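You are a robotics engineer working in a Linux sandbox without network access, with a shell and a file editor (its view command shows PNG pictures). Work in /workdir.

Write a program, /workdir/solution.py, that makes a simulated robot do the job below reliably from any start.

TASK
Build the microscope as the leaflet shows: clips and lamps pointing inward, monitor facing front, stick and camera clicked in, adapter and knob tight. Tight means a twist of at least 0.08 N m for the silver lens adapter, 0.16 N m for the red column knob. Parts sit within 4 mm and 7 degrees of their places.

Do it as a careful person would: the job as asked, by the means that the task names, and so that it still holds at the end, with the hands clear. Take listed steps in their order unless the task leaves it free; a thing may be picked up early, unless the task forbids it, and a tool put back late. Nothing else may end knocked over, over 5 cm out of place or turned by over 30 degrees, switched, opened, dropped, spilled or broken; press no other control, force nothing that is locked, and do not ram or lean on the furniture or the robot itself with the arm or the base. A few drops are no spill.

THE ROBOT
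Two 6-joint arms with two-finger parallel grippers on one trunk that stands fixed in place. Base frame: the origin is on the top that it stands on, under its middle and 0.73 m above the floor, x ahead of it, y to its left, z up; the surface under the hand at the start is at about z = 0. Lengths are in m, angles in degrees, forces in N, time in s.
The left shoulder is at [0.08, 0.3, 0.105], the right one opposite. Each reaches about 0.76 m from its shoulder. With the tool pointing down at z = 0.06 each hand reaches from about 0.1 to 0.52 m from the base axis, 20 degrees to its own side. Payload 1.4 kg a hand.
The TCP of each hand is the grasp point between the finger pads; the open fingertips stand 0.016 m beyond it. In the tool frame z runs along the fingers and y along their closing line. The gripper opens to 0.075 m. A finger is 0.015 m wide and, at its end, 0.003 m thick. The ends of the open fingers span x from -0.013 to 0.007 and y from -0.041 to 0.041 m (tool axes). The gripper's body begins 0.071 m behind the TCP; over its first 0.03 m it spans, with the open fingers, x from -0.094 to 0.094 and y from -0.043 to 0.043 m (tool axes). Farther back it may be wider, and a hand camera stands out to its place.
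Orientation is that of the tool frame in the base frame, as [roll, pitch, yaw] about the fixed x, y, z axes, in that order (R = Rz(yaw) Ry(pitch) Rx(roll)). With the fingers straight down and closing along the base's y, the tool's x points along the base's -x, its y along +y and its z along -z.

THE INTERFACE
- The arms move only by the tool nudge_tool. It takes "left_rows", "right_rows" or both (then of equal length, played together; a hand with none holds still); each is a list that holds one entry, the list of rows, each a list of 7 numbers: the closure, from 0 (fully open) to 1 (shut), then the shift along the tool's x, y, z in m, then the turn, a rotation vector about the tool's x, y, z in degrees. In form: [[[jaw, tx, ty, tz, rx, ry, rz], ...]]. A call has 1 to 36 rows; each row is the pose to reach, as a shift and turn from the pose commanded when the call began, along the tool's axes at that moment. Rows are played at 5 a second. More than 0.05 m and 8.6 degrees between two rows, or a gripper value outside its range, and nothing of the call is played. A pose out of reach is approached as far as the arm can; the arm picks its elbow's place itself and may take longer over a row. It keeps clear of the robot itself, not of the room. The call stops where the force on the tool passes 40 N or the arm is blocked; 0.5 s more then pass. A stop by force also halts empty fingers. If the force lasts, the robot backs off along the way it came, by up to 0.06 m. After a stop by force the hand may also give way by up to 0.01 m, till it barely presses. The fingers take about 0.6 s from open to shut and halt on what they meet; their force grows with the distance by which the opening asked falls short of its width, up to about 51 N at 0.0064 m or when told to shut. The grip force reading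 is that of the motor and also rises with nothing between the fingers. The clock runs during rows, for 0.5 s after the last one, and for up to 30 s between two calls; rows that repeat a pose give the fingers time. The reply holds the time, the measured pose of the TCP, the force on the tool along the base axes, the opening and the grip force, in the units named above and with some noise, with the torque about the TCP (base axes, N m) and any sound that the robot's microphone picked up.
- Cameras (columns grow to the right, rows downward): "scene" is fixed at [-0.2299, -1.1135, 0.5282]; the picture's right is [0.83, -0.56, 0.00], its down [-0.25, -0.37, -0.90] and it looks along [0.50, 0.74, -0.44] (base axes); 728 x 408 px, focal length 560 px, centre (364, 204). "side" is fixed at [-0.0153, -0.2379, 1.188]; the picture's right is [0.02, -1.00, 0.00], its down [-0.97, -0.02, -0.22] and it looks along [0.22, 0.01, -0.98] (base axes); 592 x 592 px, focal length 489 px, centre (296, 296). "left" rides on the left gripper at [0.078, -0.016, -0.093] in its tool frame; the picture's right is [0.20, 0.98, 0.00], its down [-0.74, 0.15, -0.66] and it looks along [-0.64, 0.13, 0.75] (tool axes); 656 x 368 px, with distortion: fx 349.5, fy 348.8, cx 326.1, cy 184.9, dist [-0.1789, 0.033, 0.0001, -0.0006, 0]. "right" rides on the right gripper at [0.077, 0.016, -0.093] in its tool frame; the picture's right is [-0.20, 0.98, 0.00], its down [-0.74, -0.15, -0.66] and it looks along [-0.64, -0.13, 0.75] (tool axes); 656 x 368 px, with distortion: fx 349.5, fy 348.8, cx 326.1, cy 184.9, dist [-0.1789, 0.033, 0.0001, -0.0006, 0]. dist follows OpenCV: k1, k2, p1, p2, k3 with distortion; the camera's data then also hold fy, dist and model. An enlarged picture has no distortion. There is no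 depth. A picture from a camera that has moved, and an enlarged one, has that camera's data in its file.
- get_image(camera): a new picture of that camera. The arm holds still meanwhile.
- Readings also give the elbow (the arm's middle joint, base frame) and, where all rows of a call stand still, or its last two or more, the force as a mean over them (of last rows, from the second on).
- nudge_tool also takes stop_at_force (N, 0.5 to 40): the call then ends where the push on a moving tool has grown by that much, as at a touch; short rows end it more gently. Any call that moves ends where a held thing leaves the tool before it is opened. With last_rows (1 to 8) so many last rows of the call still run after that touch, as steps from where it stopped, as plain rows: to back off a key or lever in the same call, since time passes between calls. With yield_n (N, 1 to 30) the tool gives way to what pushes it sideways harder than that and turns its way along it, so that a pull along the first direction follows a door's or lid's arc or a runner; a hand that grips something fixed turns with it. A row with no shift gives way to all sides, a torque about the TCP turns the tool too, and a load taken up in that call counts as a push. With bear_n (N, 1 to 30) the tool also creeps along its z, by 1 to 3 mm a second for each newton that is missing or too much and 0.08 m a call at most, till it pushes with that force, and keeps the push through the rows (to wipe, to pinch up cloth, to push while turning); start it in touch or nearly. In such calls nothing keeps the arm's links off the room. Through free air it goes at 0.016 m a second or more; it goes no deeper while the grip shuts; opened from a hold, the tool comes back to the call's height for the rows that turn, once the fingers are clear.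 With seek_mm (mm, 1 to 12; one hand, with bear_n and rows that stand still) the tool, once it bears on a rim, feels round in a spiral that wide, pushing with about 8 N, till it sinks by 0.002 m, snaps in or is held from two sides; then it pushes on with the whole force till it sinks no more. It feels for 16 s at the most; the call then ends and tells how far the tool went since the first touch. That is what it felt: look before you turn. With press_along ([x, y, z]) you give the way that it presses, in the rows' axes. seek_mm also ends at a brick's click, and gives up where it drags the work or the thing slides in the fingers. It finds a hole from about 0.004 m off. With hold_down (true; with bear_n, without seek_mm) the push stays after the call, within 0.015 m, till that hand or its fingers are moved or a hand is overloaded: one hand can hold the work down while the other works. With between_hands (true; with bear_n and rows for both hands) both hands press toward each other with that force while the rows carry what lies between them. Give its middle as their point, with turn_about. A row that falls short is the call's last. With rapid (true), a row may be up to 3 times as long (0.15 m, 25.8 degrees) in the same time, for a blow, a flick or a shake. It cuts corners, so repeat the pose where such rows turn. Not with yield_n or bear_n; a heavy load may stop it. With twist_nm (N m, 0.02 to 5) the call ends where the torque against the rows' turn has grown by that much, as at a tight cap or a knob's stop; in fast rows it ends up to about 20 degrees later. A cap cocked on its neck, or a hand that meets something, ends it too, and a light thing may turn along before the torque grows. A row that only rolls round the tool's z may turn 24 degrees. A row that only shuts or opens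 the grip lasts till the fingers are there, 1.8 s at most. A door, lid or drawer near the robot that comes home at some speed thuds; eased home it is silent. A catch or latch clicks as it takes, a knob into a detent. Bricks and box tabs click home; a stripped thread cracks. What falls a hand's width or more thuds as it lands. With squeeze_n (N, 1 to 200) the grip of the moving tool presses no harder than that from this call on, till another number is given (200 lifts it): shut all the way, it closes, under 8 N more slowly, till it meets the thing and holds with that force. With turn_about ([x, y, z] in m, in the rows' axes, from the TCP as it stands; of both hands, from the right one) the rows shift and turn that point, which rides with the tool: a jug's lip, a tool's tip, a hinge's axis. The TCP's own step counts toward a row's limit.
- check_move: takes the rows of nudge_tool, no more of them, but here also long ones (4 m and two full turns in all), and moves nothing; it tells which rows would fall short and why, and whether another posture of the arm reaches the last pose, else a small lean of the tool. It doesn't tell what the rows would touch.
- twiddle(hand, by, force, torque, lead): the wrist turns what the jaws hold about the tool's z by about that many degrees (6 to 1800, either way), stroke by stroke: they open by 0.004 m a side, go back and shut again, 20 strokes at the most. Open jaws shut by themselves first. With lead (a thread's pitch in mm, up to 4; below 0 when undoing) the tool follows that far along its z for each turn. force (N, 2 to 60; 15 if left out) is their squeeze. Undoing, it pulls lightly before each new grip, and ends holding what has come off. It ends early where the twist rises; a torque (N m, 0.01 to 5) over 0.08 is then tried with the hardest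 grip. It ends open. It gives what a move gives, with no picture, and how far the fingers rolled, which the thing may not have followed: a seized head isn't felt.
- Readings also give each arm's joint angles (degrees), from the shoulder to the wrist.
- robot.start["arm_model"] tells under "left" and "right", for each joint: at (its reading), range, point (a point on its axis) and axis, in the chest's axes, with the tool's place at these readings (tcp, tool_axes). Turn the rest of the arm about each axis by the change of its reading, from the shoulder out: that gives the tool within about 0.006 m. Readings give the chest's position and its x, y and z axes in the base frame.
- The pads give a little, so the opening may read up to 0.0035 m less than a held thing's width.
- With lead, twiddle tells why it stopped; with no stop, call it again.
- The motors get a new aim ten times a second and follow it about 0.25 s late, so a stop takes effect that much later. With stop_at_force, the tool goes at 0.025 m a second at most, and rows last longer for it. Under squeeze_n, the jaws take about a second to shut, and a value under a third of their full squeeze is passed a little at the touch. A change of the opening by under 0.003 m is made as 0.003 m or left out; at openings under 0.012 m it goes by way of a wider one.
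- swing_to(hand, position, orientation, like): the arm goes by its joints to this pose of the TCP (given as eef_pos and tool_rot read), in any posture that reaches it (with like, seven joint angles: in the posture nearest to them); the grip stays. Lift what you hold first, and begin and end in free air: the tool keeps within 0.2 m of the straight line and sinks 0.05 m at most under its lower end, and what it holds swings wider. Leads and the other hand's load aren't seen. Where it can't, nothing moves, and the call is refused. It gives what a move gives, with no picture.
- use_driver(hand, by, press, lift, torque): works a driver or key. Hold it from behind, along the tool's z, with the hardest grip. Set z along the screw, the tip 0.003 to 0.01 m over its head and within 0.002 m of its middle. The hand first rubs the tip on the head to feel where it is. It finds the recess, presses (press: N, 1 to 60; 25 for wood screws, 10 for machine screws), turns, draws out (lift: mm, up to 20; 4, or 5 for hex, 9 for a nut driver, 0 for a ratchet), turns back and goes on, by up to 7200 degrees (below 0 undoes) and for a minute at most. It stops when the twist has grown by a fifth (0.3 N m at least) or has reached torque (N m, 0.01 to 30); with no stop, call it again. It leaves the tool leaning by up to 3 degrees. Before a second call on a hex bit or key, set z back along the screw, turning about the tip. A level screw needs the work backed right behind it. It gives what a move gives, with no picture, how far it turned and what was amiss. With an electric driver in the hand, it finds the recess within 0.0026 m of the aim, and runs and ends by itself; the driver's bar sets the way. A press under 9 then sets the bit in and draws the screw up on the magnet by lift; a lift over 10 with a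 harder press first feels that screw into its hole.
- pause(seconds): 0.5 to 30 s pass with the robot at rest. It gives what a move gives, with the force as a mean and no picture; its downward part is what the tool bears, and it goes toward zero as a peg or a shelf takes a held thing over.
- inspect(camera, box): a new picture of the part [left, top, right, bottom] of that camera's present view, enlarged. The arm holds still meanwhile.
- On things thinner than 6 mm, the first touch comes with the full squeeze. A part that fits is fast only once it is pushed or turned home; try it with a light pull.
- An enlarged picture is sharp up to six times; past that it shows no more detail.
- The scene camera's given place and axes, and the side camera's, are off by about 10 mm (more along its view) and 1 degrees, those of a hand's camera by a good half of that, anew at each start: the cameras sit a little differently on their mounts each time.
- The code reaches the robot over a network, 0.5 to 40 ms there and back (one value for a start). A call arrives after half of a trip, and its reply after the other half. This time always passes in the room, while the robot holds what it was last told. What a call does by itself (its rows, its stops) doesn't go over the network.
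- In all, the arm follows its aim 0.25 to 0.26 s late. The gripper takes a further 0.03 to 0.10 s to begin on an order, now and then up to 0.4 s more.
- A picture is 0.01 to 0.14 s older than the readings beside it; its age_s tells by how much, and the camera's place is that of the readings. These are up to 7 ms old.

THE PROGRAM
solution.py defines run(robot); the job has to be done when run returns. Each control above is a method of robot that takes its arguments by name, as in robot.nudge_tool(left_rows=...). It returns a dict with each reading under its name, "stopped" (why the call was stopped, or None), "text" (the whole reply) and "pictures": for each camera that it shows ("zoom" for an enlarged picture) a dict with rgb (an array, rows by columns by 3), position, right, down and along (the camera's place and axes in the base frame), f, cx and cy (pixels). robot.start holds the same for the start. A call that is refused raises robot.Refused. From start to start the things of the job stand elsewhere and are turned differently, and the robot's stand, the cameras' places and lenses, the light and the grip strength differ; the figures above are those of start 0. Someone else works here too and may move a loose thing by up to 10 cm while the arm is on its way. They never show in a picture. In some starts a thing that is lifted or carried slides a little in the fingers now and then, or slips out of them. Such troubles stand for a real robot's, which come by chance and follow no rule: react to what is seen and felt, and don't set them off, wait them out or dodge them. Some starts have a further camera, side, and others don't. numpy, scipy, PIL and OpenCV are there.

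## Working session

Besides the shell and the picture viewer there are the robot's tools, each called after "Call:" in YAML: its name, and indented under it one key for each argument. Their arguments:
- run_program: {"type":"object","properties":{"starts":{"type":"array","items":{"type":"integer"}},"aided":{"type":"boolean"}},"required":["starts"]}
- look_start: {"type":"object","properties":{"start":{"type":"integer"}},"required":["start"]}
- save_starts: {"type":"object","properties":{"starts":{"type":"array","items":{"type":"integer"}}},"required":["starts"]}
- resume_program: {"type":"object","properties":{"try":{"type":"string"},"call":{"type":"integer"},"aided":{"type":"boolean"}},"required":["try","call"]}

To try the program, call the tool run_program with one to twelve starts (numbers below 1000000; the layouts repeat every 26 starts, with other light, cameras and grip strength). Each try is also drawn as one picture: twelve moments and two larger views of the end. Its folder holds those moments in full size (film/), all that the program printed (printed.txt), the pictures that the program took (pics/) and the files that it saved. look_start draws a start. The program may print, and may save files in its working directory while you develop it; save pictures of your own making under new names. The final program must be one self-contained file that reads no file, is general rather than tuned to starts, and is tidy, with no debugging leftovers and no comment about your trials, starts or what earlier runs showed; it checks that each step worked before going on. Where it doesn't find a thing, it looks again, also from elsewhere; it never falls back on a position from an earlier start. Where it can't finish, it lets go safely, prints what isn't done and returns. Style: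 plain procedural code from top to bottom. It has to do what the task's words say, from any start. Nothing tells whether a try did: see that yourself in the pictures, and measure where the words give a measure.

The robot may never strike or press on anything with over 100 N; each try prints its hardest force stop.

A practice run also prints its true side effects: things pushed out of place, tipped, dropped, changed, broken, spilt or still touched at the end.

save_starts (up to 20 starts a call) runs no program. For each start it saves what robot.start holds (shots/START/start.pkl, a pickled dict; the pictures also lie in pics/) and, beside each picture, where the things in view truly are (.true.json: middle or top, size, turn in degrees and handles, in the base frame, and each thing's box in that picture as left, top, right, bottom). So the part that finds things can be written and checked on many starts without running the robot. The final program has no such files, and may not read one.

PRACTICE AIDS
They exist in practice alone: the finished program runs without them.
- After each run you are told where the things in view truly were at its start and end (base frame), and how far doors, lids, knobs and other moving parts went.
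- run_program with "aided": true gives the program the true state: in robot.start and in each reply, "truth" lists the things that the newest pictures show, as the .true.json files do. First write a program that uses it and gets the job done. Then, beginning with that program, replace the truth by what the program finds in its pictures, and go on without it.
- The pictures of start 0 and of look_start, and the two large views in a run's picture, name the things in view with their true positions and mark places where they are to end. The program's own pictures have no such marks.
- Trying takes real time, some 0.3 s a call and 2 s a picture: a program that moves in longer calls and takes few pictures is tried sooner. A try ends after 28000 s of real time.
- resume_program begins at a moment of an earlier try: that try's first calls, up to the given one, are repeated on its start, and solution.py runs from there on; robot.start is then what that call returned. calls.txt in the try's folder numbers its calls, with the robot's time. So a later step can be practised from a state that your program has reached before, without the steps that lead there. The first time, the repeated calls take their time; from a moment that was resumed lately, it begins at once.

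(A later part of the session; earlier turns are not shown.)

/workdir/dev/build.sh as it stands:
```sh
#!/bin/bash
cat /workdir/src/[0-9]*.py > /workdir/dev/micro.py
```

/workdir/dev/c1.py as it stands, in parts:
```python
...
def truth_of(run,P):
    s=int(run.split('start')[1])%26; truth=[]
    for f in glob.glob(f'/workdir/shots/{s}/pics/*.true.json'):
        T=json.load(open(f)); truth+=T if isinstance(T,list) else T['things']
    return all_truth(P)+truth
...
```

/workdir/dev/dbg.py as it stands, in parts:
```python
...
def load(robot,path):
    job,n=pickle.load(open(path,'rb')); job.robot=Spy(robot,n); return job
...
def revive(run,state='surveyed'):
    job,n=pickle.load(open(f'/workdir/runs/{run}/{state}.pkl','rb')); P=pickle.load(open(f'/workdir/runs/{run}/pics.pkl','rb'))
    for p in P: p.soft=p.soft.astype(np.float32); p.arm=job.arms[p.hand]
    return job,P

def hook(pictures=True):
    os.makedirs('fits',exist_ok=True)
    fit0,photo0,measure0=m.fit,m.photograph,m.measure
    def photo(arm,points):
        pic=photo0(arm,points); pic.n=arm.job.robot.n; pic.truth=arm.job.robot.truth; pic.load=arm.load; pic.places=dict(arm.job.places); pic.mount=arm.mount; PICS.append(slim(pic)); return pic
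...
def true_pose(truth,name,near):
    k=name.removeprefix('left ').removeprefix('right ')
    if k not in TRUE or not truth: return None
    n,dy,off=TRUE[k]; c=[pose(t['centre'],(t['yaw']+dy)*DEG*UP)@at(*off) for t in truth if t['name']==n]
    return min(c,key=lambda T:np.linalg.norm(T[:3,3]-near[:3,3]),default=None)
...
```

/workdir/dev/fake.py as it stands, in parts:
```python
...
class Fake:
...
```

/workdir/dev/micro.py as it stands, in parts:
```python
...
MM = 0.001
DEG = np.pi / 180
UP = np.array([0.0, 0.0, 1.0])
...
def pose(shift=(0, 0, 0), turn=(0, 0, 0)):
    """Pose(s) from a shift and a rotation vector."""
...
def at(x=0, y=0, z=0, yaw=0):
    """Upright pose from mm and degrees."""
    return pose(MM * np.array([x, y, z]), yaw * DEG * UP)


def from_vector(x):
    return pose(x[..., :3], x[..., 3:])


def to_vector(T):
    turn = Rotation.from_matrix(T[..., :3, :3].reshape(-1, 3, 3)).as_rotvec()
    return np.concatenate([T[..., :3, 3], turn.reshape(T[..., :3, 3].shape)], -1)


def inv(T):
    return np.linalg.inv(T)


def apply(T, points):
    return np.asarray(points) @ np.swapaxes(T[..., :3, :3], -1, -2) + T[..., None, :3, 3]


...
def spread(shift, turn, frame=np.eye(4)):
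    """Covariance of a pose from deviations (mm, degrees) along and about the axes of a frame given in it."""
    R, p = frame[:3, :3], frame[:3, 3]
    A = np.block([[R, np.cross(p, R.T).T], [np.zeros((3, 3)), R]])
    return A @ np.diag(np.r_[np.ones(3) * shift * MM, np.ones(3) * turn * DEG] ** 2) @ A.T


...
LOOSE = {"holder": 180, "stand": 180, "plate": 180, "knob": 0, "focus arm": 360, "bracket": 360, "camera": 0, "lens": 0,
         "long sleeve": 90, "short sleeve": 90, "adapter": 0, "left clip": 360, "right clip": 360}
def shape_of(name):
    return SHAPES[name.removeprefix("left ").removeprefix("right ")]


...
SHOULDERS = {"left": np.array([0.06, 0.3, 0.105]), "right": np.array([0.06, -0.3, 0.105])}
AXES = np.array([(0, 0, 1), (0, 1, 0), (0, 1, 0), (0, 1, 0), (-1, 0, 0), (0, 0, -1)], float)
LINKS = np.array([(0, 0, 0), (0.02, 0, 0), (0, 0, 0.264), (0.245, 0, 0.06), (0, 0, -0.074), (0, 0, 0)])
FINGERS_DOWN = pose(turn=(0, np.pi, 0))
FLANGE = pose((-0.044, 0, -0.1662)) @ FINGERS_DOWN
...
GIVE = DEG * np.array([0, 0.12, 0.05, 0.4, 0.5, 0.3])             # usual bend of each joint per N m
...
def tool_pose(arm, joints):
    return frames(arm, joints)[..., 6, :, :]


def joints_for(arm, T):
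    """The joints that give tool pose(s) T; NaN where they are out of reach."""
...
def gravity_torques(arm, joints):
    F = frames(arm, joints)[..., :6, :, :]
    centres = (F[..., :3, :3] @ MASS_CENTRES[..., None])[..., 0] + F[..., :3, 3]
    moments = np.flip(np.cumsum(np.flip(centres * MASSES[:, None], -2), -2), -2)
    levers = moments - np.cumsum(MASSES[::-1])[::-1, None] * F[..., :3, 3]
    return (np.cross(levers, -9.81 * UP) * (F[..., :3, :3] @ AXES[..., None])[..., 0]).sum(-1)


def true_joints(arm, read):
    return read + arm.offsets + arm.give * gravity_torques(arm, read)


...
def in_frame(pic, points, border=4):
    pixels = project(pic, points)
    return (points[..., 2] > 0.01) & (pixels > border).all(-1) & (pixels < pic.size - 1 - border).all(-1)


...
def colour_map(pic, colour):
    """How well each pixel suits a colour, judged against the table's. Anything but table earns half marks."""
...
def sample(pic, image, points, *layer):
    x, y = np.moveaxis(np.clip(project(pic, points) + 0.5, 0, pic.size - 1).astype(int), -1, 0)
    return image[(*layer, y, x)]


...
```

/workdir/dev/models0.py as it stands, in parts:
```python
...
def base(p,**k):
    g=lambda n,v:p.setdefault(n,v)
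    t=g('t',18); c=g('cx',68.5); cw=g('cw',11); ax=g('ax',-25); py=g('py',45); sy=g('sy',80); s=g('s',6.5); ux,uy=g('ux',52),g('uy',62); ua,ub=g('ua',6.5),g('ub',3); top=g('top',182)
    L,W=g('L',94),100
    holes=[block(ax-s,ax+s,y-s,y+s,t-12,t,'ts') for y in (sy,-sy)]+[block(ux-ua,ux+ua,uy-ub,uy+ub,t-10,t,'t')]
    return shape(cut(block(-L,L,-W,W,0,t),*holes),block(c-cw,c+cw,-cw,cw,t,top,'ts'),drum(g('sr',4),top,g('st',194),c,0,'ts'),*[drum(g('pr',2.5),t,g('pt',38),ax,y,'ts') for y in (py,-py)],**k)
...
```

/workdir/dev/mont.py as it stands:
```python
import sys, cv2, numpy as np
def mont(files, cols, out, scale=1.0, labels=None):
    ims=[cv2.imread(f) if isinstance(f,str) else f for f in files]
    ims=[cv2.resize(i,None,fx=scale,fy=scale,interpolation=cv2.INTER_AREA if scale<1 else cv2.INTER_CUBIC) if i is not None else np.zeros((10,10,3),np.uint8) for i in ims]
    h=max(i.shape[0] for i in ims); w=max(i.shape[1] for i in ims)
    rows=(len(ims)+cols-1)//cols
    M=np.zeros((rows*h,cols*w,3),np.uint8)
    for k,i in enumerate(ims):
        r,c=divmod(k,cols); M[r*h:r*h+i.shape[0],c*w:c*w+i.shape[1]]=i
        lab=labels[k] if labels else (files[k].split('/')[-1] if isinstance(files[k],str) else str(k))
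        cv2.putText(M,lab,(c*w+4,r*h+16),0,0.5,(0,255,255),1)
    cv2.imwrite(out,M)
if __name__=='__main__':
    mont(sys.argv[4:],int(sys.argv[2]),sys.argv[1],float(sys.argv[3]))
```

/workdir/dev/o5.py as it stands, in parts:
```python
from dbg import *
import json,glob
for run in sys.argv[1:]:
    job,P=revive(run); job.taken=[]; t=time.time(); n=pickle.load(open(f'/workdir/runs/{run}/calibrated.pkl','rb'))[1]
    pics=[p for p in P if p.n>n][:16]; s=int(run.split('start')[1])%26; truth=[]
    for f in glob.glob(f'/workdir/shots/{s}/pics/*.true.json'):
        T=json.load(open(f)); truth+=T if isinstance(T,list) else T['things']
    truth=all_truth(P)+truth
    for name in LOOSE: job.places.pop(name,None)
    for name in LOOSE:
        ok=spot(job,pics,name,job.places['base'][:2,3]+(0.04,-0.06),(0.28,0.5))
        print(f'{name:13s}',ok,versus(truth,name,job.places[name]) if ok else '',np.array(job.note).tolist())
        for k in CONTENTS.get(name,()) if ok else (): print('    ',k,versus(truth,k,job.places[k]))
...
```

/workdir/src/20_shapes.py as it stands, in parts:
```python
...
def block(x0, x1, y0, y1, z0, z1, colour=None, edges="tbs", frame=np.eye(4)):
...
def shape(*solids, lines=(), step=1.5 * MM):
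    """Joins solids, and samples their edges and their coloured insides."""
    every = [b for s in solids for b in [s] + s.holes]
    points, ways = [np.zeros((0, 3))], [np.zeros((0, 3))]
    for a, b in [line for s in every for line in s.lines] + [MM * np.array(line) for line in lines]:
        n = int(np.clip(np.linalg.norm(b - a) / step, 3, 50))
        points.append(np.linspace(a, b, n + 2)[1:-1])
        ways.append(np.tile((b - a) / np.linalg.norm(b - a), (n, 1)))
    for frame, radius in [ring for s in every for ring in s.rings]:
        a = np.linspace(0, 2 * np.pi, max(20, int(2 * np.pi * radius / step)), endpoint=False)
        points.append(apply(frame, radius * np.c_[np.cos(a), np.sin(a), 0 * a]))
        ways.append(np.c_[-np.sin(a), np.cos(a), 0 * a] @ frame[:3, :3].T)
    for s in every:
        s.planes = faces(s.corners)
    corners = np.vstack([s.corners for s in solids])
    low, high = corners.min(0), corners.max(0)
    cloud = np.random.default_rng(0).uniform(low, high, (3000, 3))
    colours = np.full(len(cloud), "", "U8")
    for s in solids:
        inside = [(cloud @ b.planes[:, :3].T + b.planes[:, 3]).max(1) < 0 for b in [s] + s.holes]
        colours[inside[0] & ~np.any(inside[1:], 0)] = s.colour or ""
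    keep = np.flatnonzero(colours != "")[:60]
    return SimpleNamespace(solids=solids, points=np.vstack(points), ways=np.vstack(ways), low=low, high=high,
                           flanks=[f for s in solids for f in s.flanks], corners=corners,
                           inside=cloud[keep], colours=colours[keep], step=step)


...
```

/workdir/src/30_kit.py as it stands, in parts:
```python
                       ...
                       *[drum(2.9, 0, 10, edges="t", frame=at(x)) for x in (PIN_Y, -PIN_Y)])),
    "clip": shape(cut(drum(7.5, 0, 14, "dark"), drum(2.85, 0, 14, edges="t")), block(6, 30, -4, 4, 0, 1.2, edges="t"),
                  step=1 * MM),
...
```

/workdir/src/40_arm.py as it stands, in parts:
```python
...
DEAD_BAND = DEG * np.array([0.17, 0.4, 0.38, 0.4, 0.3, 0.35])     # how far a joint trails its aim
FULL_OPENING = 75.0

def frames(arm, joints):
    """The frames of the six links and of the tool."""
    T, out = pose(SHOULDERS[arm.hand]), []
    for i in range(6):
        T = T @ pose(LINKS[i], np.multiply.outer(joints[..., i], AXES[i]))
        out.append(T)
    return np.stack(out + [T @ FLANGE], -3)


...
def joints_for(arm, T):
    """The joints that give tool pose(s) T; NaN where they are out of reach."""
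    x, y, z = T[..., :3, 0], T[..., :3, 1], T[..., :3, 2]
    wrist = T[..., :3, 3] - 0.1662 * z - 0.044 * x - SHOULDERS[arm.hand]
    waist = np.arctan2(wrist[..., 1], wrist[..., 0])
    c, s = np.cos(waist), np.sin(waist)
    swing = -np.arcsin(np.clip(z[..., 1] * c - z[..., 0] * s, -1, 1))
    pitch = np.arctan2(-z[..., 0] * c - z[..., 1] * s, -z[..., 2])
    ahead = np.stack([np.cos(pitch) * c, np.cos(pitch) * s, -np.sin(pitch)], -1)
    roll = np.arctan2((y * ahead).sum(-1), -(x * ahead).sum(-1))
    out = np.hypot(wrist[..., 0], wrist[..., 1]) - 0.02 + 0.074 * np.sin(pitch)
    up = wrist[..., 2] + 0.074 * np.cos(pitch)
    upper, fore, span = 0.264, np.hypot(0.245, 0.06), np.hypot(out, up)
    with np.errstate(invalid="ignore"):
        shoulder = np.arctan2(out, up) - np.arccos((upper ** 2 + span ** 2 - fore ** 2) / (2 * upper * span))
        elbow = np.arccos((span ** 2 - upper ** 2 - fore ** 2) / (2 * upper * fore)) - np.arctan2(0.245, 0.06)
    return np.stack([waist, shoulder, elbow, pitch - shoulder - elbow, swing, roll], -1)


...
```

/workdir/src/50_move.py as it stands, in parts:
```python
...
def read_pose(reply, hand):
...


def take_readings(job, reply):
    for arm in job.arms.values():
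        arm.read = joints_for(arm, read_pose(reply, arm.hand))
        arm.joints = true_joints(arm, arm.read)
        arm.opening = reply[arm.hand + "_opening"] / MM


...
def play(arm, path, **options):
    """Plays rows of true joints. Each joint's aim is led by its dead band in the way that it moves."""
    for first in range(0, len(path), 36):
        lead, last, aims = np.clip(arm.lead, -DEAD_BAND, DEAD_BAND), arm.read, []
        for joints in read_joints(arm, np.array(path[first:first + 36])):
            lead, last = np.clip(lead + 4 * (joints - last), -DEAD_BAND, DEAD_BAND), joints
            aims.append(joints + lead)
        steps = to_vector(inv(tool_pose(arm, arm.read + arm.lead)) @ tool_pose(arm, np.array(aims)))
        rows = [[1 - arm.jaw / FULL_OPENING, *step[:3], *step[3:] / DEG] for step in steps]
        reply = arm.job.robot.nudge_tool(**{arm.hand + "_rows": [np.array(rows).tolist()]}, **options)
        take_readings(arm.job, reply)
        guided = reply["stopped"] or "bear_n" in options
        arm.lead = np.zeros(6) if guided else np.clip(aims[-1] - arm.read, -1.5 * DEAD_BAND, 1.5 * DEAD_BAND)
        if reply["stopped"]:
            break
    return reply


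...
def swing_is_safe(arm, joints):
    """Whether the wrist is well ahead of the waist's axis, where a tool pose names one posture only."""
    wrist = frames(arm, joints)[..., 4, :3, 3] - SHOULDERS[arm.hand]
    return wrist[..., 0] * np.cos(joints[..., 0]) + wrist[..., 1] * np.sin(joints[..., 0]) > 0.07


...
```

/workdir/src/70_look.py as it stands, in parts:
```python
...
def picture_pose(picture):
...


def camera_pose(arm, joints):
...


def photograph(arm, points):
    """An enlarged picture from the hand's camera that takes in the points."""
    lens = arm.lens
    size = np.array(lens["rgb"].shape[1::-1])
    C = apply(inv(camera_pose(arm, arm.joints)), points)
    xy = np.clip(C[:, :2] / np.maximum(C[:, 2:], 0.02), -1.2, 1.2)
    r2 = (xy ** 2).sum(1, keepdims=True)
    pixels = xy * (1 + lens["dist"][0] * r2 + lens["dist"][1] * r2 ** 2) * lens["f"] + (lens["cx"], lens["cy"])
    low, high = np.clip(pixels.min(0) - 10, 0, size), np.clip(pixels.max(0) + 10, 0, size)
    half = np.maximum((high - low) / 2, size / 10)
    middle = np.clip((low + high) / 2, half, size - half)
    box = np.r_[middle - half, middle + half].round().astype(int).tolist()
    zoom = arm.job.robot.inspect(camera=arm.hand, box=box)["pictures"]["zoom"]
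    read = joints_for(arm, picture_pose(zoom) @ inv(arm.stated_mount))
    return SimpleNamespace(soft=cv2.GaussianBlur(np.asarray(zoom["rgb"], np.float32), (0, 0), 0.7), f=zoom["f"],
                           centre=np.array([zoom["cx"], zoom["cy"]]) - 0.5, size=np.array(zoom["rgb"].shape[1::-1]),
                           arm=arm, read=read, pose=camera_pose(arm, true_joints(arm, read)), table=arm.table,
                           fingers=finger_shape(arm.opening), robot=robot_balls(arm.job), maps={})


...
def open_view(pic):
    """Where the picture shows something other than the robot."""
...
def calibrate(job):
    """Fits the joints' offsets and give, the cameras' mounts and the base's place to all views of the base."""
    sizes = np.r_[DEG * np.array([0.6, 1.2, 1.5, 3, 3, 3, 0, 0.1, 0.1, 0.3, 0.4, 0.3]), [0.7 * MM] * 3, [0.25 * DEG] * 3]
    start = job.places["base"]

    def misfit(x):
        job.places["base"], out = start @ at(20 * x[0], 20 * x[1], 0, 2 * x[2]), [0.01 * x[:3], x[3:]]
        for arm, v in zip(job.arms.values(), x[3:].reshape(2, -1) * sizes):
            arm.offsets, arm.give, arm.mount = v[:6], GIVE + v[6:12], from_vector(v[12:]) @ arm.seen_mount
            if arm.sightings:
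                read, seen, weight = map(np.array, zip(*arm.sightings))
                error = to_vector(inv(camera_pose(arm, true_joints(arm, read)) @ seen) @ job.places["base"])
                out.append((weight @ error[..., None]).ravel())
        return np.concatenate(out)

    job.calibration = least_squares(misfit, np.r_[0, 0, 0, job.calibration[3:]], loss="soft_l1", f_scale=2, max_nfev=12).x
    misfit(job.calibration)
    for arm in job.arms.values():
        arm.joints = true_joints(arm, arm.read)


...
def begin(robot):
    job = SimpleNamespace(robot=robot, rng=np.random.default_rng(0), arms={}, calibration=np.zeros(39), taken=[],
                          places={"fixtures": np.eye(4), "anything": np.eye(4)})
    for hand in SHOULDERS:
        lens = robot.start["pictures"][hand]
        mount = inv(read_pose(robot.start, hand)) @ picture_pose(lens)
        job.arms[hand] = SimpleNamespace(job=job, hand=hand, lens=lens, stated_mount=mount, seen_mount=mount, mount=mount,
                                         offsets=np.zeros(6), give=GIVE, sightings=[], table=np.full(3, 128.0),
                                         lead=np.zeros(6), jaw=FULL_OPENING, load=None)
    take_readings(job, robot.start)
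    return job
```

```bash
cd /workdir/dev; cat > c3.py <<'E'
from dbg import *
from fake import Fake
for n in (0,1,5,18,20):
    f=Fake(n); job=begin(f); s=f.start
    for h,arm in job.arms.items():
        print(n,h,(arm.read/DEG).round(1),s[h+'_joint angles'] if h+'_joint angles' in s else [k for k in s if 'joint' in k], [np.round(j['point'],4).tolist() for j in s['arm_model'][h]['joints'][:2]] if 'joints' in s['arm_model'][h] else s['arm_model'][h].keys())
    print({k:v for k,v in s.items() if 'chest' in k})
print(s['arm_model']['left'])
E
python3 c3.py
```

```text
0 left [ -0.5  24.8 -14.7  -9.8   0.4  -0.5] [0.5, 24.8, 0.0, 75.4, 80.2, 89.6, 0.5] dict_keys(['at', 'range', 'point', 'axis', 'slides', 'tcp', 'tool_axes'])
0 right [  0.5  25.6 -16.4  -8.1  -0.4   0.5] [0.5, 25.7, 0.0, 73.5, 82.0, 89.5, 0.5] dict_keys(['at', 'range', 'point', 'axis', 'slides', 'tcp', 'tool_axes'])
{'chest position': [-0.0001, -0.0001, 0.1051], 'chest axes': [[1.0, 0.0, 0.0], [0.0, 1.0, 0.0], [0.0, 0.0, 1.0]]}
1 left [ 62.   21.4  -9.8 -12.    0.5  61.7] [-61.9, 21.4, 0.0, 80.1, 78.0, 89.5, -61.7] dict_keys(['at', 'range', 'point', 'axis', 'slides', 'tcp', 'tool_axes'])
1 right [  0.4  25.5 -16.3  -8.2  -0.4   0.6] [0.4, 25.5, 0.0, 73.6, 81.8, 89.6, 0.6] dict_keys(['at', 'range', 'point', 'axis', 'slides', 'tcp', 'tool_axes'])
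{'chest position': [0.0001, 0.0002, 0.1052], 'chest axes': [[1.0, 0.0, 0.0], [0.0, 1.0, 0.0], [0.0, 0.0, 1.0]]}
5 left [ -0.5  24.9 -13.5 -11.1   0.5  -0.5] [0.5, 24.9, 0.0, 76.5, 78.9, 89.5, 0.5] dict_keys(['at', 'range', 'point', 'axis', 'slides', 'tcp', 'tool_axes'])
5 right [-59.5   2.8  12.2 -15.    0.4 -59.4] [-59.5, 2.8, 0.0, 102.1, 75.0, 90.4, -59.3] dict_keys(['at', 'range', 'point', 'axis', 'slides', 'tcp', 'tool_axes'])
{'chest position': [0.0001, -0.0, 0.105], 'chest axes': [[1.0, 0.0, 0.0], [0.0, 1.0, 0.0], [0.0, 0.0, 1.0]]}
18 left [ -0.5  24.6 -16.   -8.6   0.5  -0.6] [0.5, 24.6, 0.0, 73.9, 81.5, 89.5, 0.6] dict_keys(['at', 'range', 'point', 'axis', 'slides', 'tcp', 'tool_axes'])
18 right [  0.5  25.4 -16.2  -8.2  -0.4   0.6] [0.5, 25.4, 0.0, 73.7, 81.8, 89.6, 0.5] dict_keys(['at', 'range', 'point', 'axis', 'slides', 'tcp', 'tool_axes'])
{'chest position': [-0.0001, -0.0, 0.1052], 'chest axes': [[1.0, 0.0, 0.0], [0.0, 1.0, 0.0], [0.0, 0.0, 1.0]]}
20 left [ -0.5  24.7 -14.5  -9.9   0.5  -0.5] [0.5, 24.7, 0.0, 75.4, 80.2, 89.5, 0.5] dict_keys(['at', 'range', 'point', 'axis', 'slides', 'tcp', 'tool_axes'])
20 right [-43.    5.2   9.7 -14.6   0.3 -43. ] [-43.0, 5.2, 0.0, 99.6, 75.4, 90.3, -43.0] dict_keys(['at', 'range', 'point', 'axis', 'slides', 'tcp', 'tool_axes'])
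{'chest position': [0.0, 0.0002, 0.105], 'chest axes': [[1.0, 0.0, 0.0], [0.0, 1.0, 0.0], [0.0, 0.0, 1.0]]}
{'at': [0.5, 24.71, 0.0, 75.41, 80.2, 89.46, 0.54], 'range': [[-148.0, 173.0], [-88.0, 118.0], [0.0, 0.0], [2.0, 175.0], [-88.0, 88.0], [2.0, 178.0], [-118.0, 118.0]], 'point': [[0.06, 0.3, -0.0409], [0.08, 0.2998, 0.0], [0.08, 0.2998, 0.0], [0.1904, 0.2988, 0.2399], [0.4421, 0.2966, 0.2559], [0.4812, 0.2963, 0.1817], [0.4415, 0.2963, 0.1466]], 'axis': [[0.0, 0.0, -1.0], [0.0088, 1.0, 0.0], [0.0, 0.0, 0.0], [0.0088, 1.0, 0.0], [0.0088, 1.0, 0.0], [0.9999, -0.0088, -0.0055], [0.0056, 0.0094, 0.9999]], 'slides': [False, False, False, False, False, False, False], 'tcp': [0.3967, 0.2951, 0.0158], 'tool_axes': [[-1.0, -0.0007, 0.0056], [-0.0007, 1.0, -0.0093], [-0.0056, -0.0094, -0.9999]]}
```

```bash
cd /workdir/dev; cat > c4.py <<'E'
from dbg import *
def rich(h,q,G):
    T=pose(SHOULDERS[h])
    for i in range(6): T=T@from_vector(G[i])@pose(LINKS[i],np.multiply.outer(q[...,i],AXES[i]))
    return T@from_vector(G[6])@FLANGE
for run in sys.argv[1:]:
  job,obs,W=pickle.load(open(f'/workdir/tmp/c1_{run}.pkl','rb')); names=sorted({o[2] for o in obs}); P0=dict(job.places)
  pre=[]
  for h,read,name,seen,info,sc,n in obs:
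        arm=job.arms[h]
        cover=4*inv(info+inv(spread(30,30)))+spread(.3,.12,inv(seen)@inv(arm.mount))+spread(.3,.05)
        if LOOSE.get(name,1)==0: cover=cover+spread(0,(0,0,300))
        pre.append(np.linalg.cholesky(inv(cover)).T)
  for label,bs,bt,ls,lt,bl,fs in (('base shift',10,0,0,0,0,0),('base6',10,1,0,0,0,0),('links',10,1,3,0,0,0),('tilts',10,1,0,.5,0,0),('backlash',10,1,0,0,.3,0),('focal',10,1,0,0,0,.01),('nobase links',0,0,8,0,0,0)):
    G0=np.tile([ls*MM]*3+[lt*DEG]*3,(7,1)); G0[0]=[bs*MM]*3+[bt*DEG]*2+[0]
    sizes=np.r_[DEG*np.array([1.5,1.5,1.5,3,3,3,0,.1,.1,.3,.4,.3]),[.7*MM]*3,[.25*DEG]*3,G0.ravel(),[bl*DEG]*6,fs]; act=np.flatnonzero(sizes); N=2*len(act)
    def f(x,show=False):
        out=[x[:N]]; pl={}
        for i,name in enumerate(names):
            v=x[N+3*i:N+3+3*i]; pl[name]=at(*v[:2])@pose(P0[name][:3,3]*(1,1,0),to_vector(P0[name])[5]*UP)@at(yaw=v[2]); out.append(v*1e-3)
            if W.get(name) is not None: out.append((pl[name][:2,3]-W[name][:2,3])/(0.5*MM))
        for h,u in zip(job.arms,x[:N].reshape(2,-1)):
            v=np.zeros(len(sizes)); v[act]=u*sizes[act]
            arm=job.arms[h]; arm.offsets,arm.give,arm.mount=v[:6],GIVE+v[6:12],from_vector(v[12:18])@arm.seen_mount; G=v[18:60].reshape(7,6)
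            idx=[i for i,o in enumerate(obs) if o[0]==h]; rd=np.array([obs[i][1] for i in idx]); tj=lambda rd:true_joints(arm,rd)+v[60:66]*np.tanh(gravity_torques(arm,rd)/0.1)
            seen=np.array([obs[i][3] for i in idx]); seen[:,2,3]*=1+v[66]
            e=to_vector(inv(rich(h,tj(rd),G)@arm.mount@seen)@np.array([pl[obs[i][2]] for i in idx]))
            r=(np.array([pre[i] for i in idx])@e[...,None]).ravel(); out.append(r)
            if show:
                home=joints_for(arm,pose([(0.397,SHOULDERS[h][1],0.12),(0.3,SHOULDERS[h][1],0.05),(0.3,SHOULDERS[h][1]/2,0.1)])@FINGERS_DOWN)
                print('  ',h,'off',(v[:6]/DEG).round(1),'B',(G[0]*[1e3,1e3,1e3,57,57,57]).round(1),'bl',(v[60:66]/DEG).round(2) if bl else '',v[66].round(4),'rms',np.sqrt(np.mean(r**2)).round(2),'tcp err',((rich(h,tj(home),G)-tool_pose(arm,home))[:,:3,3]*1e3).round(1).tolist())
                if ls: print((G[:,:3]*1e3).round(1).tolist())
        return np.concatenate(out)
    r=least_squares(f,np.zeros(N+3*len(names)),loss='soft_l1',f_scale=2,max_nfev=15); print(run,label,'cost',round(r.cost,1)); f(r.x,True)
E
python3 c4.py 011_start0 011_start18
```

```text
011_start0 base shift cost 186.8
   left off [ 0.1 -1.1  0.3  0.9  0.2 -1.2] B [ 5.7 -0.5 -6.8  0.   0.   0. ] bl  0.0 rms 0.87 tcp err [[-1.5, -1.6, -7.1], [-2.1, -1.8, -6.5], [-1.2, 1.9, -6.8]]
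   right off [-0.7 -1.1  0.5 -1.2 -2.2  1.2] B [ 0.4 -4.6  1.2  0.   0.   0. ] bl  0.0 rms 0.71 tcp err [[0.3, -1.1, -1.1], [-0.7, 0.0, -1.0], [-1.5, -1.1, -0.3]]
011_start0 base6 cost 153.9
   left off [-0.1 -0.3  0.7  0.9  0.4 -1.7] B [ 7.1  1.  -7.2 -0.2 -0.9  0. ] bl  0.0 rms 0.75 tcp err [[0.4, -1.9, -5.3], [0.2, -2.0, -5.5], [0.2, 1.6, -5.6]]
   right off [-0.7 -0.8  0.4 -1.1 -2.2  1.2] B [-0.1 -4.6  0.2 -0.  -0.4  0. ] bl  0.0 rms 0.68 tcp err [[-0.0, -1.2, -0.3], [-0.6, -0.1, -0.6], [-1.7, -1.1, -0.1]]
011_start0 links cost 137.4
   left off [-0.   0.3  0.6  0.7  0.5 -1.7] B [ 7.7 -1.2 -3.3 -0.2 -0.9  0. ] bl  0.0 rms 0.7 tcp err [[-1.8, -3.5, -5.8], [-1.9, -3.7, -5.6], [-1.3, 1.1, -5.7]]
[[7.7, -1.2, -3.3], [-1.8, -0.1, -0.3], [-0.2, -0.1, -1.7], [0.0, -0.1, -0.4], [-0.8, -0.1, 0.3], [-0.8, 0.4, -0.2], [-0.0, 0.3, -0.2]]
   right off [-0.7 -1.   0.3 -0.4 -2.2  1.2] B [-0.1 -4.5 -0.8 -0.  -0.5  0. ] bl  0.0 rms 0.62 tcp err [[0.6, -1.2, 0.8], [0.4, -0.1, -0.2], [-1.1, -0.7, 0.5]]
[[-0.1, -4.5, -0.8], [1.9, -0.2, -0.1], [-1.1, -0.2, -0.1], [1.0, -0.2, -0.1], [0.2, -0.2, -0.5], [0.2, 0.9, 0.3], [0.0, -0.1, 0.3]]
011_start0 tilts cost 137.9
   left off [-0.5  0.3  0.5  0.5  0.4 -1.5] B [ 6.2  0.8 -7.1 -0.7 -1.   0. ] bl  0.0 rms 0.67 tcp err [[0.3, -1.4, -7.8], [-0.5, -1.6, -7.2], [0.2, 2.1, -6.5]]
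   right off [-0.6 -0.6  0.3 -1.  -2.2  1.2] B [-0.2 -4.5 -0.1 -0.1 -0.5  0. ] bl  0.0 rms 0.67 tcp err [[0.2, -1.4, -0.3], [-0.3, -0.5, -0.7], [-1.3, -1.2, -0.4]]
011_start0 backlash cost 148.0
   left off [-0.1  0.   0.3  0.8  0.4 -1.7] B [ 6.5  1.9 -6.6 -0.1 -0.9  0. ] bl [-0.    0.    0.01 -0.   -0.18 -0.  ] 0.0 rms 0.72 tcp err [[1.0, -0.9, -5.3], [0.8, -0.9, -5.3], [0.7, 2.0, -5.6]]
   right off [-0.7 -0.8  0.5 -1.2 -2.2  1.2] B [ 0.1 -4.6  0.7 -0.1 -0.4  0. ] bl [-0.   -0.02  0.02  0.03  0.05  0.  ] 0.0 rms 0.67 tcp err [[-0.0, -1.2, -0.1], [-0.8, -0.1, -0.5], [-1.8, -1.2, -0.1]]
011_start0 focal cost 152.5
   left off [-0.1 -0.3  0.7  0.9  0.4 -1.7] B [ 7.1  1.  -7.2 -0.2 -0.9  0. ] bl  0.0004 rms 0.75 tcp err [[0.4, -1.9, -5.3], [0.2, -1.9, -5.5], [0.2, 1.6, -5.6]]
   right off [-0.7 -0.8  0.5 -1.1 -2.2  1.2] B [ 0.1 -4.6 -0.2 -0.  -0.3  0. ] bl  -0.0045 rms 0.66 tcp err [[0.1, -1.2, -0.9], [-0.6, -0.1, -1.3], [-1.6, -1.1, -0.7]]
011_start0 nobase links cost 227.2
   left off [ 0.4  0.1 -0.1  0.5  0.5 -0.9] B [0. 0. 0. 0. 0. 0.] bl  0.0 rms 0.93 tcp err [[-6.7, 3.6, -7.8], [-6.9, 2.8, -7.1], [-3.8, 5.9, -7.2]]
[[0.0, 0.0, 0.0], [-5.4, 0.3, -3.0], [1.1, 0.3, -1.6], [1.9, 0.3, 1.9], [-0.1, 0.3, 0.7], [-0.1, 1.9, -0.6], [0.3, -0.0, -0.6]]
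   right off [-1.  -0.9 -0.5 -0.2 -2.1  1. ] B [0. 0. 0. 0. 0. 0.] bl  0.0 rms 0.76 tcp err [[1.1, 0.6, 0.6], [2.1, 2.3, 0.6], [1.0, 2.3, 1.4]]
[[0.0, 0.0, 0.0], [4.0, -0.3, -1.3], [-2.5, -0.3, 1.0], [-1.5, -0.3, 2.4], [-0.1, -0.3, -5.5], [-0.1, 0.9, 0.9], [-0.3, -0.1, 0.9]]
011_start18 base shift cost 171.7
   left off [ 0.7 -1.   0.7 -4.7  1.8  1.7] B [-17.   -0.7  -0.5   0.    0.    0. ] bl  0.0 rms 0.95 tcp err [[-0.4, -0.2, -4.0], [-1.0, -1.4, -3.7], [-3.1, -8.4, -2.8]]
   right off [-0.2 -0.3 -0.7  0.7 -0.2 -1.6] B [ 2.8  1.1 -1.6  0.   0.   0. ] bl  0.0 rms 0.86 tcp err [[0.2, -0.8, -2.4], [0.2, -0.4, -1.2], [0.7, -1.8, -1.6]]
011_start18 base6 cost 148.3
   left off [ 0.6 -0.8  0.9 -4.8  1.9  1.3] B [-16.6  -0.4  -0.9   0.   -0.8   0. ] bl  0.0 rms 0.84 tcp err [[-0.6, -1.2, -1.9], [-0.8, -2.2, -2.5], [-3.6, -8.8, -1.8]]
   right off [-0.1 -0.2 -0.7  0.8 -0.2 -1.5] B [ 2.6  0.5 -2.5 -0.1 -0.3  0. ] bl  0.0 rms 0.82 tcp err [[-0.2, -0.6, -1.6], [0.2, -0.5, -0.8], [0.2, -1.8, -1.5]]
011_start18 links cost 129.1
   left off [ 0.6 -0.2  0.4 -4.7  1.9  1.3] B [-14.9  -1.2   0.7   0.1  -0.6   0. ] bl  0.0 rms 0.76 tcp err [[-1.3, -2.4, -0.7], [-1.1, -3.3, -0.9], [-4.2, -9.2, -0.7]]
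[[-14.9, -1.2, 0.7], [-1.0, -0.5, 0.1], [-0.6, -0.5, -1.6], [-1.0, -0.5, -1.6], [-0.5, -0.5, -0.4], [-0.5, 1.0, 1.3], [-0.4, 0.4, 1.3]]
   right off [-0.1  0.1 -0.3  0.4 -0.4 -1.4] B [ 3.1  1.2 -1.5 -0.3 -0.2  0. ] bl  0.0 rms 0.77 tcp err [[-0.8, -0.5, -0.9], [-0.1, -0.6, 0.3], [0.6, -2.3, -0.9]]
[[3.1, 1.2, -1.5], [0.2, -0.2, -0.1], [0.3, -0.2, -1.6], [-0.5, -0.2, 0.2], [-1.5, -0.2, 1.6], [-1.5, -0.8, 0.5], [0.6, 0.4, 0.5]]
011_start18 tilts cost 123.2
   left off [ 0.2 -0.4  0.8 -5.   1.5  1.4] B [-16.5   0.   -0.1  -0.2  -0.7   0. ] bl  0.0 rms 0.74 tcp err [[0.5, -2.0, -2.9], [-0.2, -2.3, -3.0], [-3.2, -9.3, -2.1]]
   right off [ 0.3 -0.1 -0.4  0.6 -0.4 -1.4] B [ 2.8  0.5 -3.  -0.  -0.4  0. ] bl  0.0 rms 0.74 tcp err [[0.7, -1.1, -2.4], [1.1, -1.1, -1.4], [1.5, -2.0, -2.1]]
011_start18 backlash cost 137.8
   left off [ 0.7 -0.9  0.9 -4.7  1.8  1.4] B [-17.5  -0.6  -1.2   0.   -0.6   0. ] bl [-0.    0.21  0.03 -0.11 -0.01  0.  ] 0.0 rms 0.82 tcp err [[-1.4, -0.7, -2.3], [-1.6, -1.8, -2.9], [-4.1, -8.6, -2.1]]
   right off [-0.1 -0.3 -0.1  0.5 -0.2 -1.4] B [ 3.1  0.3 -1.6  0.  -0.4  0. ] bl [-0.    0.12 -0.    0.18  0.23  0.  ] 0.0 rms 0.74 tcp err [[0.1, -0.7, -1.0], [0.1, -0.5, -0.7], [0.3, -2.0, -1.0]]
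011_start18 focal cost 147.7
   left off [ 0.6 -0.8  1.  -4.8  1.9  1.3] B [-16.6  -0.7  -1.    0.   -0.7   0. ] bl  -0.0023 rms 0.84 tcp err [[-0.6, -1.3, -2.0], [-0.9, -2.4, -2.6], [-3.7, -9.0, -2.0]]
   right off [-0.1 -0.3 -0.7  0.8 -0.2 -1.5] B [ 2.7  0.6 -2.6 -0.1 -0.3  0. ] bl  -0.001 rms 0.82 tcp err [[-0.1, -0.6, -1.8], [0.3, -0.5, -0.9], [0.3, -1.8, -1.6]]
011_start18 nobase links cost 224.5
   left off [-0.3 -0.3 -0.2 -4.   1.4  1.3] B [0. 0. 0. 0. 0. 0.] bl  0.0 rms 1.04 tcp err [[6.5, -11.3, -2.4], [7.7, -10.8, -1.4], [0.6, -13.3, -1.2]]
[[0.0, 0.0, 0.0], [-6.4, -0.9, 0.4], [-0.4, -0.9, -4.8], [-2.7, -0.9, -5.1], [0.2, -0.9, -2.8], [0.2, -2.9, 4.1], [-0.8, 0.2, 4.1]]
   right off [-0.5  0.1  0.1  0.3 -0.  -1.4] B [0. 0. 0. 0. 0. 0.] bl  0.0 rms 1.02 tcp err [[0.3, -1.9, -1.3], [-0.2, -1.1, -1.3], [0.5, -1.8, -1.2]]
[[0.0, 0.0, 0.0], [1.5, 0.0, 1.3], [0.0, 0.0, -0.3], [1.8, 0.0, 0.5], [-1.2, 0.0, 3.3], [-1.2, 1.7, -2.0], [1.2, -0.1, -2.0]]
```

```bash
cd /workdir
python3 - <<'E'
def sub(p,*pairs):
    s=open(p).read()
    for a,b in pairs:
        assert a in s,(p,a); s=s.replace(a,b)
    open(p,'w').write(s)
sub('src/40_arm.py',
('T, out = pose(SHOULDERS[arm.hand]), []','T, out = arm.foot, []'),
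('''    x, y, z = T[..., :3, 0], T[..., :3, 1], T[..., :3, 2]
    wrist = T[..., :3, 3] - 0.1662 * z - 0.044 * x - SHOULDERS[arm.hand]
''','''    x, y, z, tcp = np.moveaxis((inv(arm.foot) @ T)[..., :3, :], -1, 0)
    wrist = tcp - 0.1662 * z - 0.044 * x
'''))
sub('src/50_move.py',
('arm.read = joints_for(arm, read_pose(reply, arm.hand))','arm.read = joints_for(arm.stated, read_pose(reply, arm.hand))'),
('inv(tool_pose(arm, arm.read + arm.lead)) @ tool_pose(arm, np.array(aims))','inv(tool_pose(arm.stated, arm.read + arm.lead)) @ tool_pose(arm.stated, np.array(aims))'),
('frames(arm, joints)[..., 4, :3, 3] - SHOULDERS[arm.hand]','frames(arm, joints)[..., 4, :3, 3] - arm.foot[:3, 3]'))
sub('src/70_look.py',
('joints_for(arm, picture_pose(zoom) @ inv(arm.stated_mount))','joints_for(arm.stated, picture_pose(zoom) @ inv(arm.stated.mount))'),
('inv(arm.stated_mount)','inv(arm.stated.mount)'),
('''"""Fits the joints' offsets and give, the cameras' mounts and the base's place to all views of the base."""
    sizes = np.r_[DEG * np.array([0.6, 1.2, 1.5, 3, 3, 3, 0, 0.1, 0.1, 0.3, 0.4, 0.3]), [0.7 * MM] * 3, [0.25 * DEG] * 3]
''','''"""Fits the joints' offsets and give, the cameras' mounts, the arms' feet and the base's place to all views of it."""
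    sizes = np.r_[DEG * np.array([0.6, 0.9, 0.9, 3, 3, 3, 0, 0.06, 0.07, 0.2, 0.3, 0.2]), [0.7 * MM] * 3, [0.25 * DEG] * 3,
                  [10 * MM] * 3, 0.3 * DEG, 0.6 * DEG, 0]
'''),
('''            arm.offsets, arm.give, arm.mount = v[:6], GIVE + v[6:12], from_vector(v[12:]) @ arm.seen_mount
''','''            arm.offsets, arm.give, arm.mount = v[:6], GIVE + v[6:12], from_vector(v[12:18]) @ arm.seen_mount
            arm.foot = arm.stated.foot @ from_vector(v[18:])
            gap = tool_pose(arm, true_joints(arm, HOME)) - tool_pose(arm.stated, HOME)
            out.append(gap[:3, 3] / (2 * MM, 2 * MM, 4 * MM))
'''),
('calibration=np.zeros(39)','calibration=np.zeros(51)'),
('''        job.arms[hand] = SimpleNamespace(job=job, hand=hand, lens=lens, stated_mount=mount, seen_mount=mount, mount=mount,
                                         offsets=np.zeros(6), give=GIVE, sightings=[], table=np.full(3, 128.0),
                                         lead=np.zeros(6), jaw=FULL_OPENING, load=None)
''','''        stated = SimpleNamespace(foot=pose(SHOULDERS[hand]), mount=mount)
        job.arms[hand] = SimpleNamespace(job=job, hand=hand, lens=lens, stated=stated, foot=stated.foot, seen_mount=mount,
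                                         mount=mount, offsets=np.zeros(6), give=GIVE, sightings=[],
                                         table=np.full(3, 128.0), lead=np.zeros(6), jaw=FULL_OPENING, load=None)
'''))
sub('src/40_arm.py',('FULL_OPENING = 75.0','HOME = DEG * np.array([0, 25, -15, -10, 0, 0])                    # where the readings of the TCP are best\nFULL_OPENING = 75.0'))
sub('src/20_shapes.py',
('''    cloud = np.random.default_rng(0).uniform(low, high, (3000, 3))
    colours = np.full(len(cloud), "", "U8")
    for s in solids:
        inside = [(cloud @ b.planes[:, :3].T + b.planes[:, 3]).max(1) < 0 for b in [s] + s.holes]
        colours[inside[0] & ~np.any(inside[1:], 0)] = s.colour or ""
    keep = np.flatnonzero(colours != "")[:60]
    return SimpleNamespace(solids=solids, points=np.vstack(points), ways=np.vstack(ways), low=low, high=high,
                           flanks=[f for s in solids for f in s.flanks], corners=corners,
                           inside=cloud[keep], colours=colours[keep], step=step)
''','''    coloured, inside, colours = [s for s in solids if s.colour], [np.zeros((0, 3))], []
    areas = np.array([ConvexHull(s.corners).area for s in coloured])
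    for s, area in zip(coloured, areas):
        cloud = np.random.default_rng(0).uniform(s.corners.min(0), s.corners.max(0), (600, 3))
        within = [(cloud @ b.planes[:, :3].T + b.planes[:, 3]).max(1) < 0 for b in [s] + s.holes]
        inside.append(cloud[within[0] & ~np.any(within[1:], 0)][:int(60 * area / areas.sum())])
        colours += [s.colour] * len(inside[-1])
    return SimpleNamespace(solids=solids, points=np.vstack(points), ways=np.vstack(ways), corners=corners, step=step,
                           flanks=[f for s in solids for f in s.flanks], inside=np.vstack(inside), colours=np.array(colours))
'''),('''    low, high = corners.min(0), corners.max(0)
''',''))
sub('src/30_kit.py',('block(6, 30, -4, 4, 0, 1.2, edges="t")','block(6, 30, -4, 4, 0, 1.2, "any", "t")'))
sub('dev/dbg.py',('''    for p in P: p.soft=p.soft.astype(np.float32); p.arm=job.arms[p.hand]
''','''    for p in P: p.soft=p.soft.astype(np.float32); p.arm=job.arms[p.hand]
    if len(job.calibration)<51:
        for a in job.arms.values(): a.stated=SimpleNamespace(foot=pose(SHOULDERS[a.hand]),mount=a.stated_mount); a.foot=a.stated.foot
        job.calibration=np.zeros(51); job.taken=[]
        for _ in range(3): calibrate(job)
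        for p in P: p.pose=camera_pose(p.arm,true_joints(p.arm,p.read))
'''))
E
cd dev; sh build.sh; python3 o5.py 011_start0 011_start18
```

```text
holder        True  [[0.49, 0.71], [0.29, 0.51], [0.28, 0.51], [0.19, 0.5]]
     stick err=[ 1.3 -3.  -1. ] tilt=[-0.1  0.1] yaw=-0.1
     right lamp err=[ 1.  -1.2 -1.1] tilt=[-0.1  0.1] yaw=-0.1
     left lamp err=[ 1.2 -1.2 -1.3] tilt=[-0.1  0.1] yaw=-0.1
stand         True  [[0.52, 0.47], [0.32, 0.38], [0.17, 0.38], [0.29, 0.36], [0.26, 0.34]]
     monitor err=[-0.7  3.9 -0.1] tilt=[ 0. -0.] yaw=-0.2
plate         True err=[ 0.9  0.4 -2. ] tilt=[-0.1  0. ] yaw=-0.4 [[0.66, 0.85], [0.66, 0.83]]
knob          True err=[ 2.7  2.7 -1. ] tilt=[-0.  0.] yaw=0.0 [[0.6, 0.51]]
focus arm     True err=[-0.2  0.  -2.6] tilt=[-0.  -0.1] yaw=0.4 [[0.73, 0.63], [0.29, 0.53], [0.29, 0.47], [0.56, 0.44], [0.19, 0.41]]
bracket       True err=[-0.5  1.7 -1. ] tilt=[ 0. -0.] yaw=0.1 [[0.56, 0.77], [0.21, 0.7], [0.23, 0.62], [0.23, 0.62], [0.36, 0.61]]
camera        True err=[-2.6 -2.  -0.9] tilt=[-0.1 -0.3] yaw=0.0 [[0.16, 0.27], [0.56, 0.22]]
lens          True err=[-0.7  0.3 -0.7] tilt=[ 0.1 -0.2] yaw=0.0 [[0.19, 0.49], [0.48, 0.39], [0.14, 0.37], [0.07, 0.28], [0.06, 0.27]]
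long sleeve   True err=[ 0.   1.2 -1.5] tilt=[ 0.  -0.2] yaw=0.2 [[0.65, 0.35], [0.02, 0.29], [0.06, 0.28], [0.05, 0.24], [0.27, 0.23]]
short sleeve  False  [[0.16, 0.33], [0.13, 0.32], [0.08, 0.22], [0.03, 0.19], [0.04, 0.19]]
adapter       True err=[-1.8  0.1 -0.5] tilt=[0. 0.] yaw=0.0 [[0.52, 0.66]]
left clip     True err=[-0.1  2.4 -0.3] tilt=[0. 0.] yaw=5.7 [[0.0, 0.57], [0.51, 0.55], [0.52, 0.5], [0.45, 0.49], [0.0, 0.46]]
right clip    True err=[ 1.1  1.3 -0.3] tilt=[0. 0.] yaw=-2.6 [[0.0, 0.57], [0.52, 0.5], [0.0, 0.46], [0.0, 0.44], [0.0, 0.42]]
13.669697284698486
holder        True  [[0.54, 0.81], [0.33, 0.68], [0.33, 0.58]]
     stick err=[-0.2 -1.1 -0.2] tilt=[-0.  0.] yaw=0.1
     right lamp err=[-0.8  1.  -0.3] tilt=[-0.  0.] yaw=0.1
     left lamp err=[ 0.   1.  -0.3] tilt=[-0.  0.] yaw=0.1
stand         True  [[0.53, 0.47], [0.14, 0.41], [0.2, 0.4], [0.35, 0.35], [0.21, 0.33]]
     monitor err=[-6.1 -0.5 -0.8] tilt=[0.  0.2] yaw=-0.4
plate         True err=[ 1.   0.1 -3.1] tilt=[-0.  0.] yaw=-0.8 [[0.73, 0.73], [0.72, 0.61], [0.23, 0.51]]
knob          True err=[ 1.5  0.1 -1. ] tilt=[-0.  0.] yaw=0.0 [[0.62, 0.52]]
focus arm     True err=[ 0.6  0.3 -2.6] tilt=[-0.4  0.2] yaw=-0.0 [[0.74, 0.55], [0.2, 0.47], [0.14, 0.41], [0.15, 0.39], [0.09, 0.39]]
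bracket       True err=[-1.2  4.8 -3.6] tilt=[-0.  -0.1] yaw=-0.7 [[0.23, 0.72], [0.63, 0.7], [0.6, 0.62], [0.18, 0.62], [0.2, 0.6]]
camera        False  [[0.18, 0.28]]
lens          True err=[ 0.4  0.3 -1.5] tilt=[-0.  0.] yaw=0.0 [[0.47, 0.4], [0.22, 0.39], [0.14, 0.37], [0.16, 0.3], [0.05, 0.29]]
long sleeve   True err=[-0.5  4.5  0.1] tilt=[0. 0.] yaw=-7.4 [[0.05, 0.31], [0.06, 0.31], [0.1, 0.27], [0.42, 0.26], [0.09, 0.26]]
short sleeve  True err=[-0.4  2.  -1.2] tilt=[-0.1 -0. ] yaw=0.4 [[0.7, 0.33], [0.2, 0.3], [0.15, 0.28], [0.01, 0.27], [0.09, 0.25]]
adapter       True err=[ 0.2  0.6 -0.3] tilt=[0.  0.1] yaw=0.0 [[0.46, 0.65]]
left clip     True err=[ 1.5  0.2 -0.9] tilt=[ 0. -0.] yaw=1.2 [[0.68, 0.69], [0.6, 0.61], [0.54, 0.5], [0.51, 0.47]]
right clip    True err=[ 1.7  0.6 -0.4] tilt=[-0.1 -0. ] yaw=-2.6 [[0.6, 0.61], [0.51, 0.47], [0.25, 0.4], [0.0, 0.39], [0.0, 0.38]]
13.442872524261475
```

```bash
cd /workdir/dev; cat > o8.py <<'E'
from c1 import *
for run in sys.argv[1:]:
    job,P=revive(run); n=pickle.load(open(f'/workdir/runs/{run}/calibrated.pkl','rb'))[1]; truth=truth_of(run,P); pics=[p for p in P if p.n>n][:16]
    for name in ('plate','camera','long sleeve','short sleeve','lens','adapter','knob','bracket','focus arm','clip','lamp'):
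        W=true_pose(truth,name,np.eye(4)); S=shape_of(name); rows=[]
        for p in pics:
            pts=apply(inv(p.pose)@W,S.inside[S.colours==S.colours[0]])
            if np.mean(in_frame(p,pts)*sample(p,open_view(p),pts))<0.95: continue
            ratio=np.log((p.soft+4)/(p.table+4)); light,red,blue=ratio.mean(2),ratio[...,0]-ratio[...,1],ratio[...,2]-ratio[...,1]
            tb=np.hypot(red,blue)<0.07; light-=np.median(light[tb])
            rows.append([np.median(sample(p,x,pts)) for x in (light,red,blue,colour_map(p,'any'),colour_map(p,S.colours[0]))])
        print(f'{name:13s}',len(rows),np.min(rows,0).round(2),np.median(rows,0).round(2),np.max(rows,0).round(2))
    print([np.percentile(colour_map(p,'any'),30).round(2) for p in pics])
E
python3 o8.py 011_start0 011_start18
```

```text
plate         4 [-0.29 -0.59  0.47  1.    0.99] [-0.26 -0.54  0.48  1.    1.  ] [-0.23 -0.44  0.49  1.    1.  ]
camera        2 [-1.25 -0.22  0.12  0.96  0.49] [-1.15 -0.05  0.26  0.97  0.69] [-1.04  0.12  0.39  0.99  0.88]
long sleeve   4 [-1.21  0.03  0.05  0.37  0.37] [-1.1   0.08  0.06  0.71  0.69] [-0.91  0.11  0.09  0.88  0.88]
short sleeve  5 [-1.23  0.03  0.04  0.52  0.52] [-0.92  0.06  0.06  0.75  0.75] [-0.73  0.09  0.09  0.81  0.81]
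lens          4 [-1.33  0.11  0.07  0.89  0.77] [-1.02  0.13  0.09  0.92  0.89] [-0.4   0.14  0.1   0.95  0.92]
adapter       3 [-0.12  0.13  0.08  0.91  0.91] [-0.1   0.14  0.09  0.93  0.93] [0.14 0.14 0.11 0.95 0.95]
knob          2 [-0.53  0.99  0.    1.    0.91] [-0.45  1.1   0.03  1.    0.92] [-0.36  1.22  0.06  1.    0.94]
bracket       1 [-0.38  0.11  0.14  0.95  0.95] [-0.38  0.11  0.14  0.95  0.95] [-0.38  0.11  0.14  0.95  0.95]
focus arm     1 [0.07 0.15 0.07 0.91 0.91] [0.07 0.15 0.07 0.91 0.91] [0.07 0.15 0.07 0.91 0.91]
clip          4 [-1.06  0.05  0.08  0.72  0.69] [-1.04  0.09  0.09  0.8   0.8 ] [-0.94  0.1   0.1   0.88  0.88]
lamp          3 [-1.18  0.1   0.06  0.83  0.81] [-1.04  0.12  0.09  0.89  0.87] [-0.95  0.12  0.1   0.95  0.93]
[np.float32(0.01), np.float32(0.01), np.float32(0.02), np.float32(0.02), np.float32(0.01), np.float32(0.01), np.float32(0.08), np.float32(0.04), np.float32(0.05), np.float32(0.04), np.float32(0.01), np.float32(0.02), np.float32(0.04), np.float32(0.06), np.float32(0.02), np.float32(0.05)]
plate         5 [-1.16 -0.55  0.06  0.92  0.47] [-0.32 -0.41  0.47  1.    0.99] [-0.09  0.17  0.48  1.    1.  ]
camera        2 [-0.95  0.13  0.11  0.93  0.48] [-0.87  0.13  0.12  0.96  0.49] [-0.8   0.13  0.13  0.98  0.5 ]
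long sleeve   3 [-1.35  0.02  0.03  0.62  0.62] [-1.11  0.06  0.04  0.75  0.75] [-0.93  0.11  0.09  0.87  0.85]
short sleeve  5 [-1.45  0.04  0.03  0.53  0.53] [-1.04  0.06  0.06  0.7   0.7 ] [-0.86  0.11  0.08  0.93  0.93]
lens          2 [-1.34  0.13  0.06  0.91  0.84] [-1.04  0.13  0.07  0.92  0.86] [-0.75  0.13  0.09  0.92  0.88]
adapter       2 [0.01 0.13 0.07 0.82 0.82] [0.12 0.13 0.08 0.86 0.86] [0.24 0.13 0.09 0.9  0.9 ]
knob          2 [-0.44  0.89  0.03  1.    0.88] [-0.34  0.99  0.04  1.    0.9 ] [-0.24  1.08  0.06  1.    0.93]
bracket       1 [-0.34  0.1   0.13  0.93  0.93] [-0.34  0.1   0.13  0.93  0.93] [-0.34  0.1   0.13  0.93  0.93]
focus arm     2 [0.27 0.14 0.06 0.87 0.86] [0.3  0.14 0.06 0.87 0.87] [0.32 0.15 0.06 0.88 0.88]
clip          5 [-1.11  0.09  0.1   0.86  0.84] [-0.96  0.12  0.1   0.94  0.88] [-0.46  0.17  0.13  0.99  0.95]
lamp          5 [-1.07  0.14  0.09  0.94  0.91] [-1.02  0.14  0.1   0.96  0.93] [-0.89  0.15  0.11  0.96  0.93]
[np.float32(0.02), np.float32(0.02), np.float32(0.04), np.float32(0.02), np.float32(0.02), np.float32(0.02), np.float32(0.03), np.float32(0.04), np.float32(0.02), np.float32(0.02), np.float32(0.01), np.float32(0.01), np.float32(0.02), np.float32(0.03), np.float32(0.02), np.float32(0.02)]
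```

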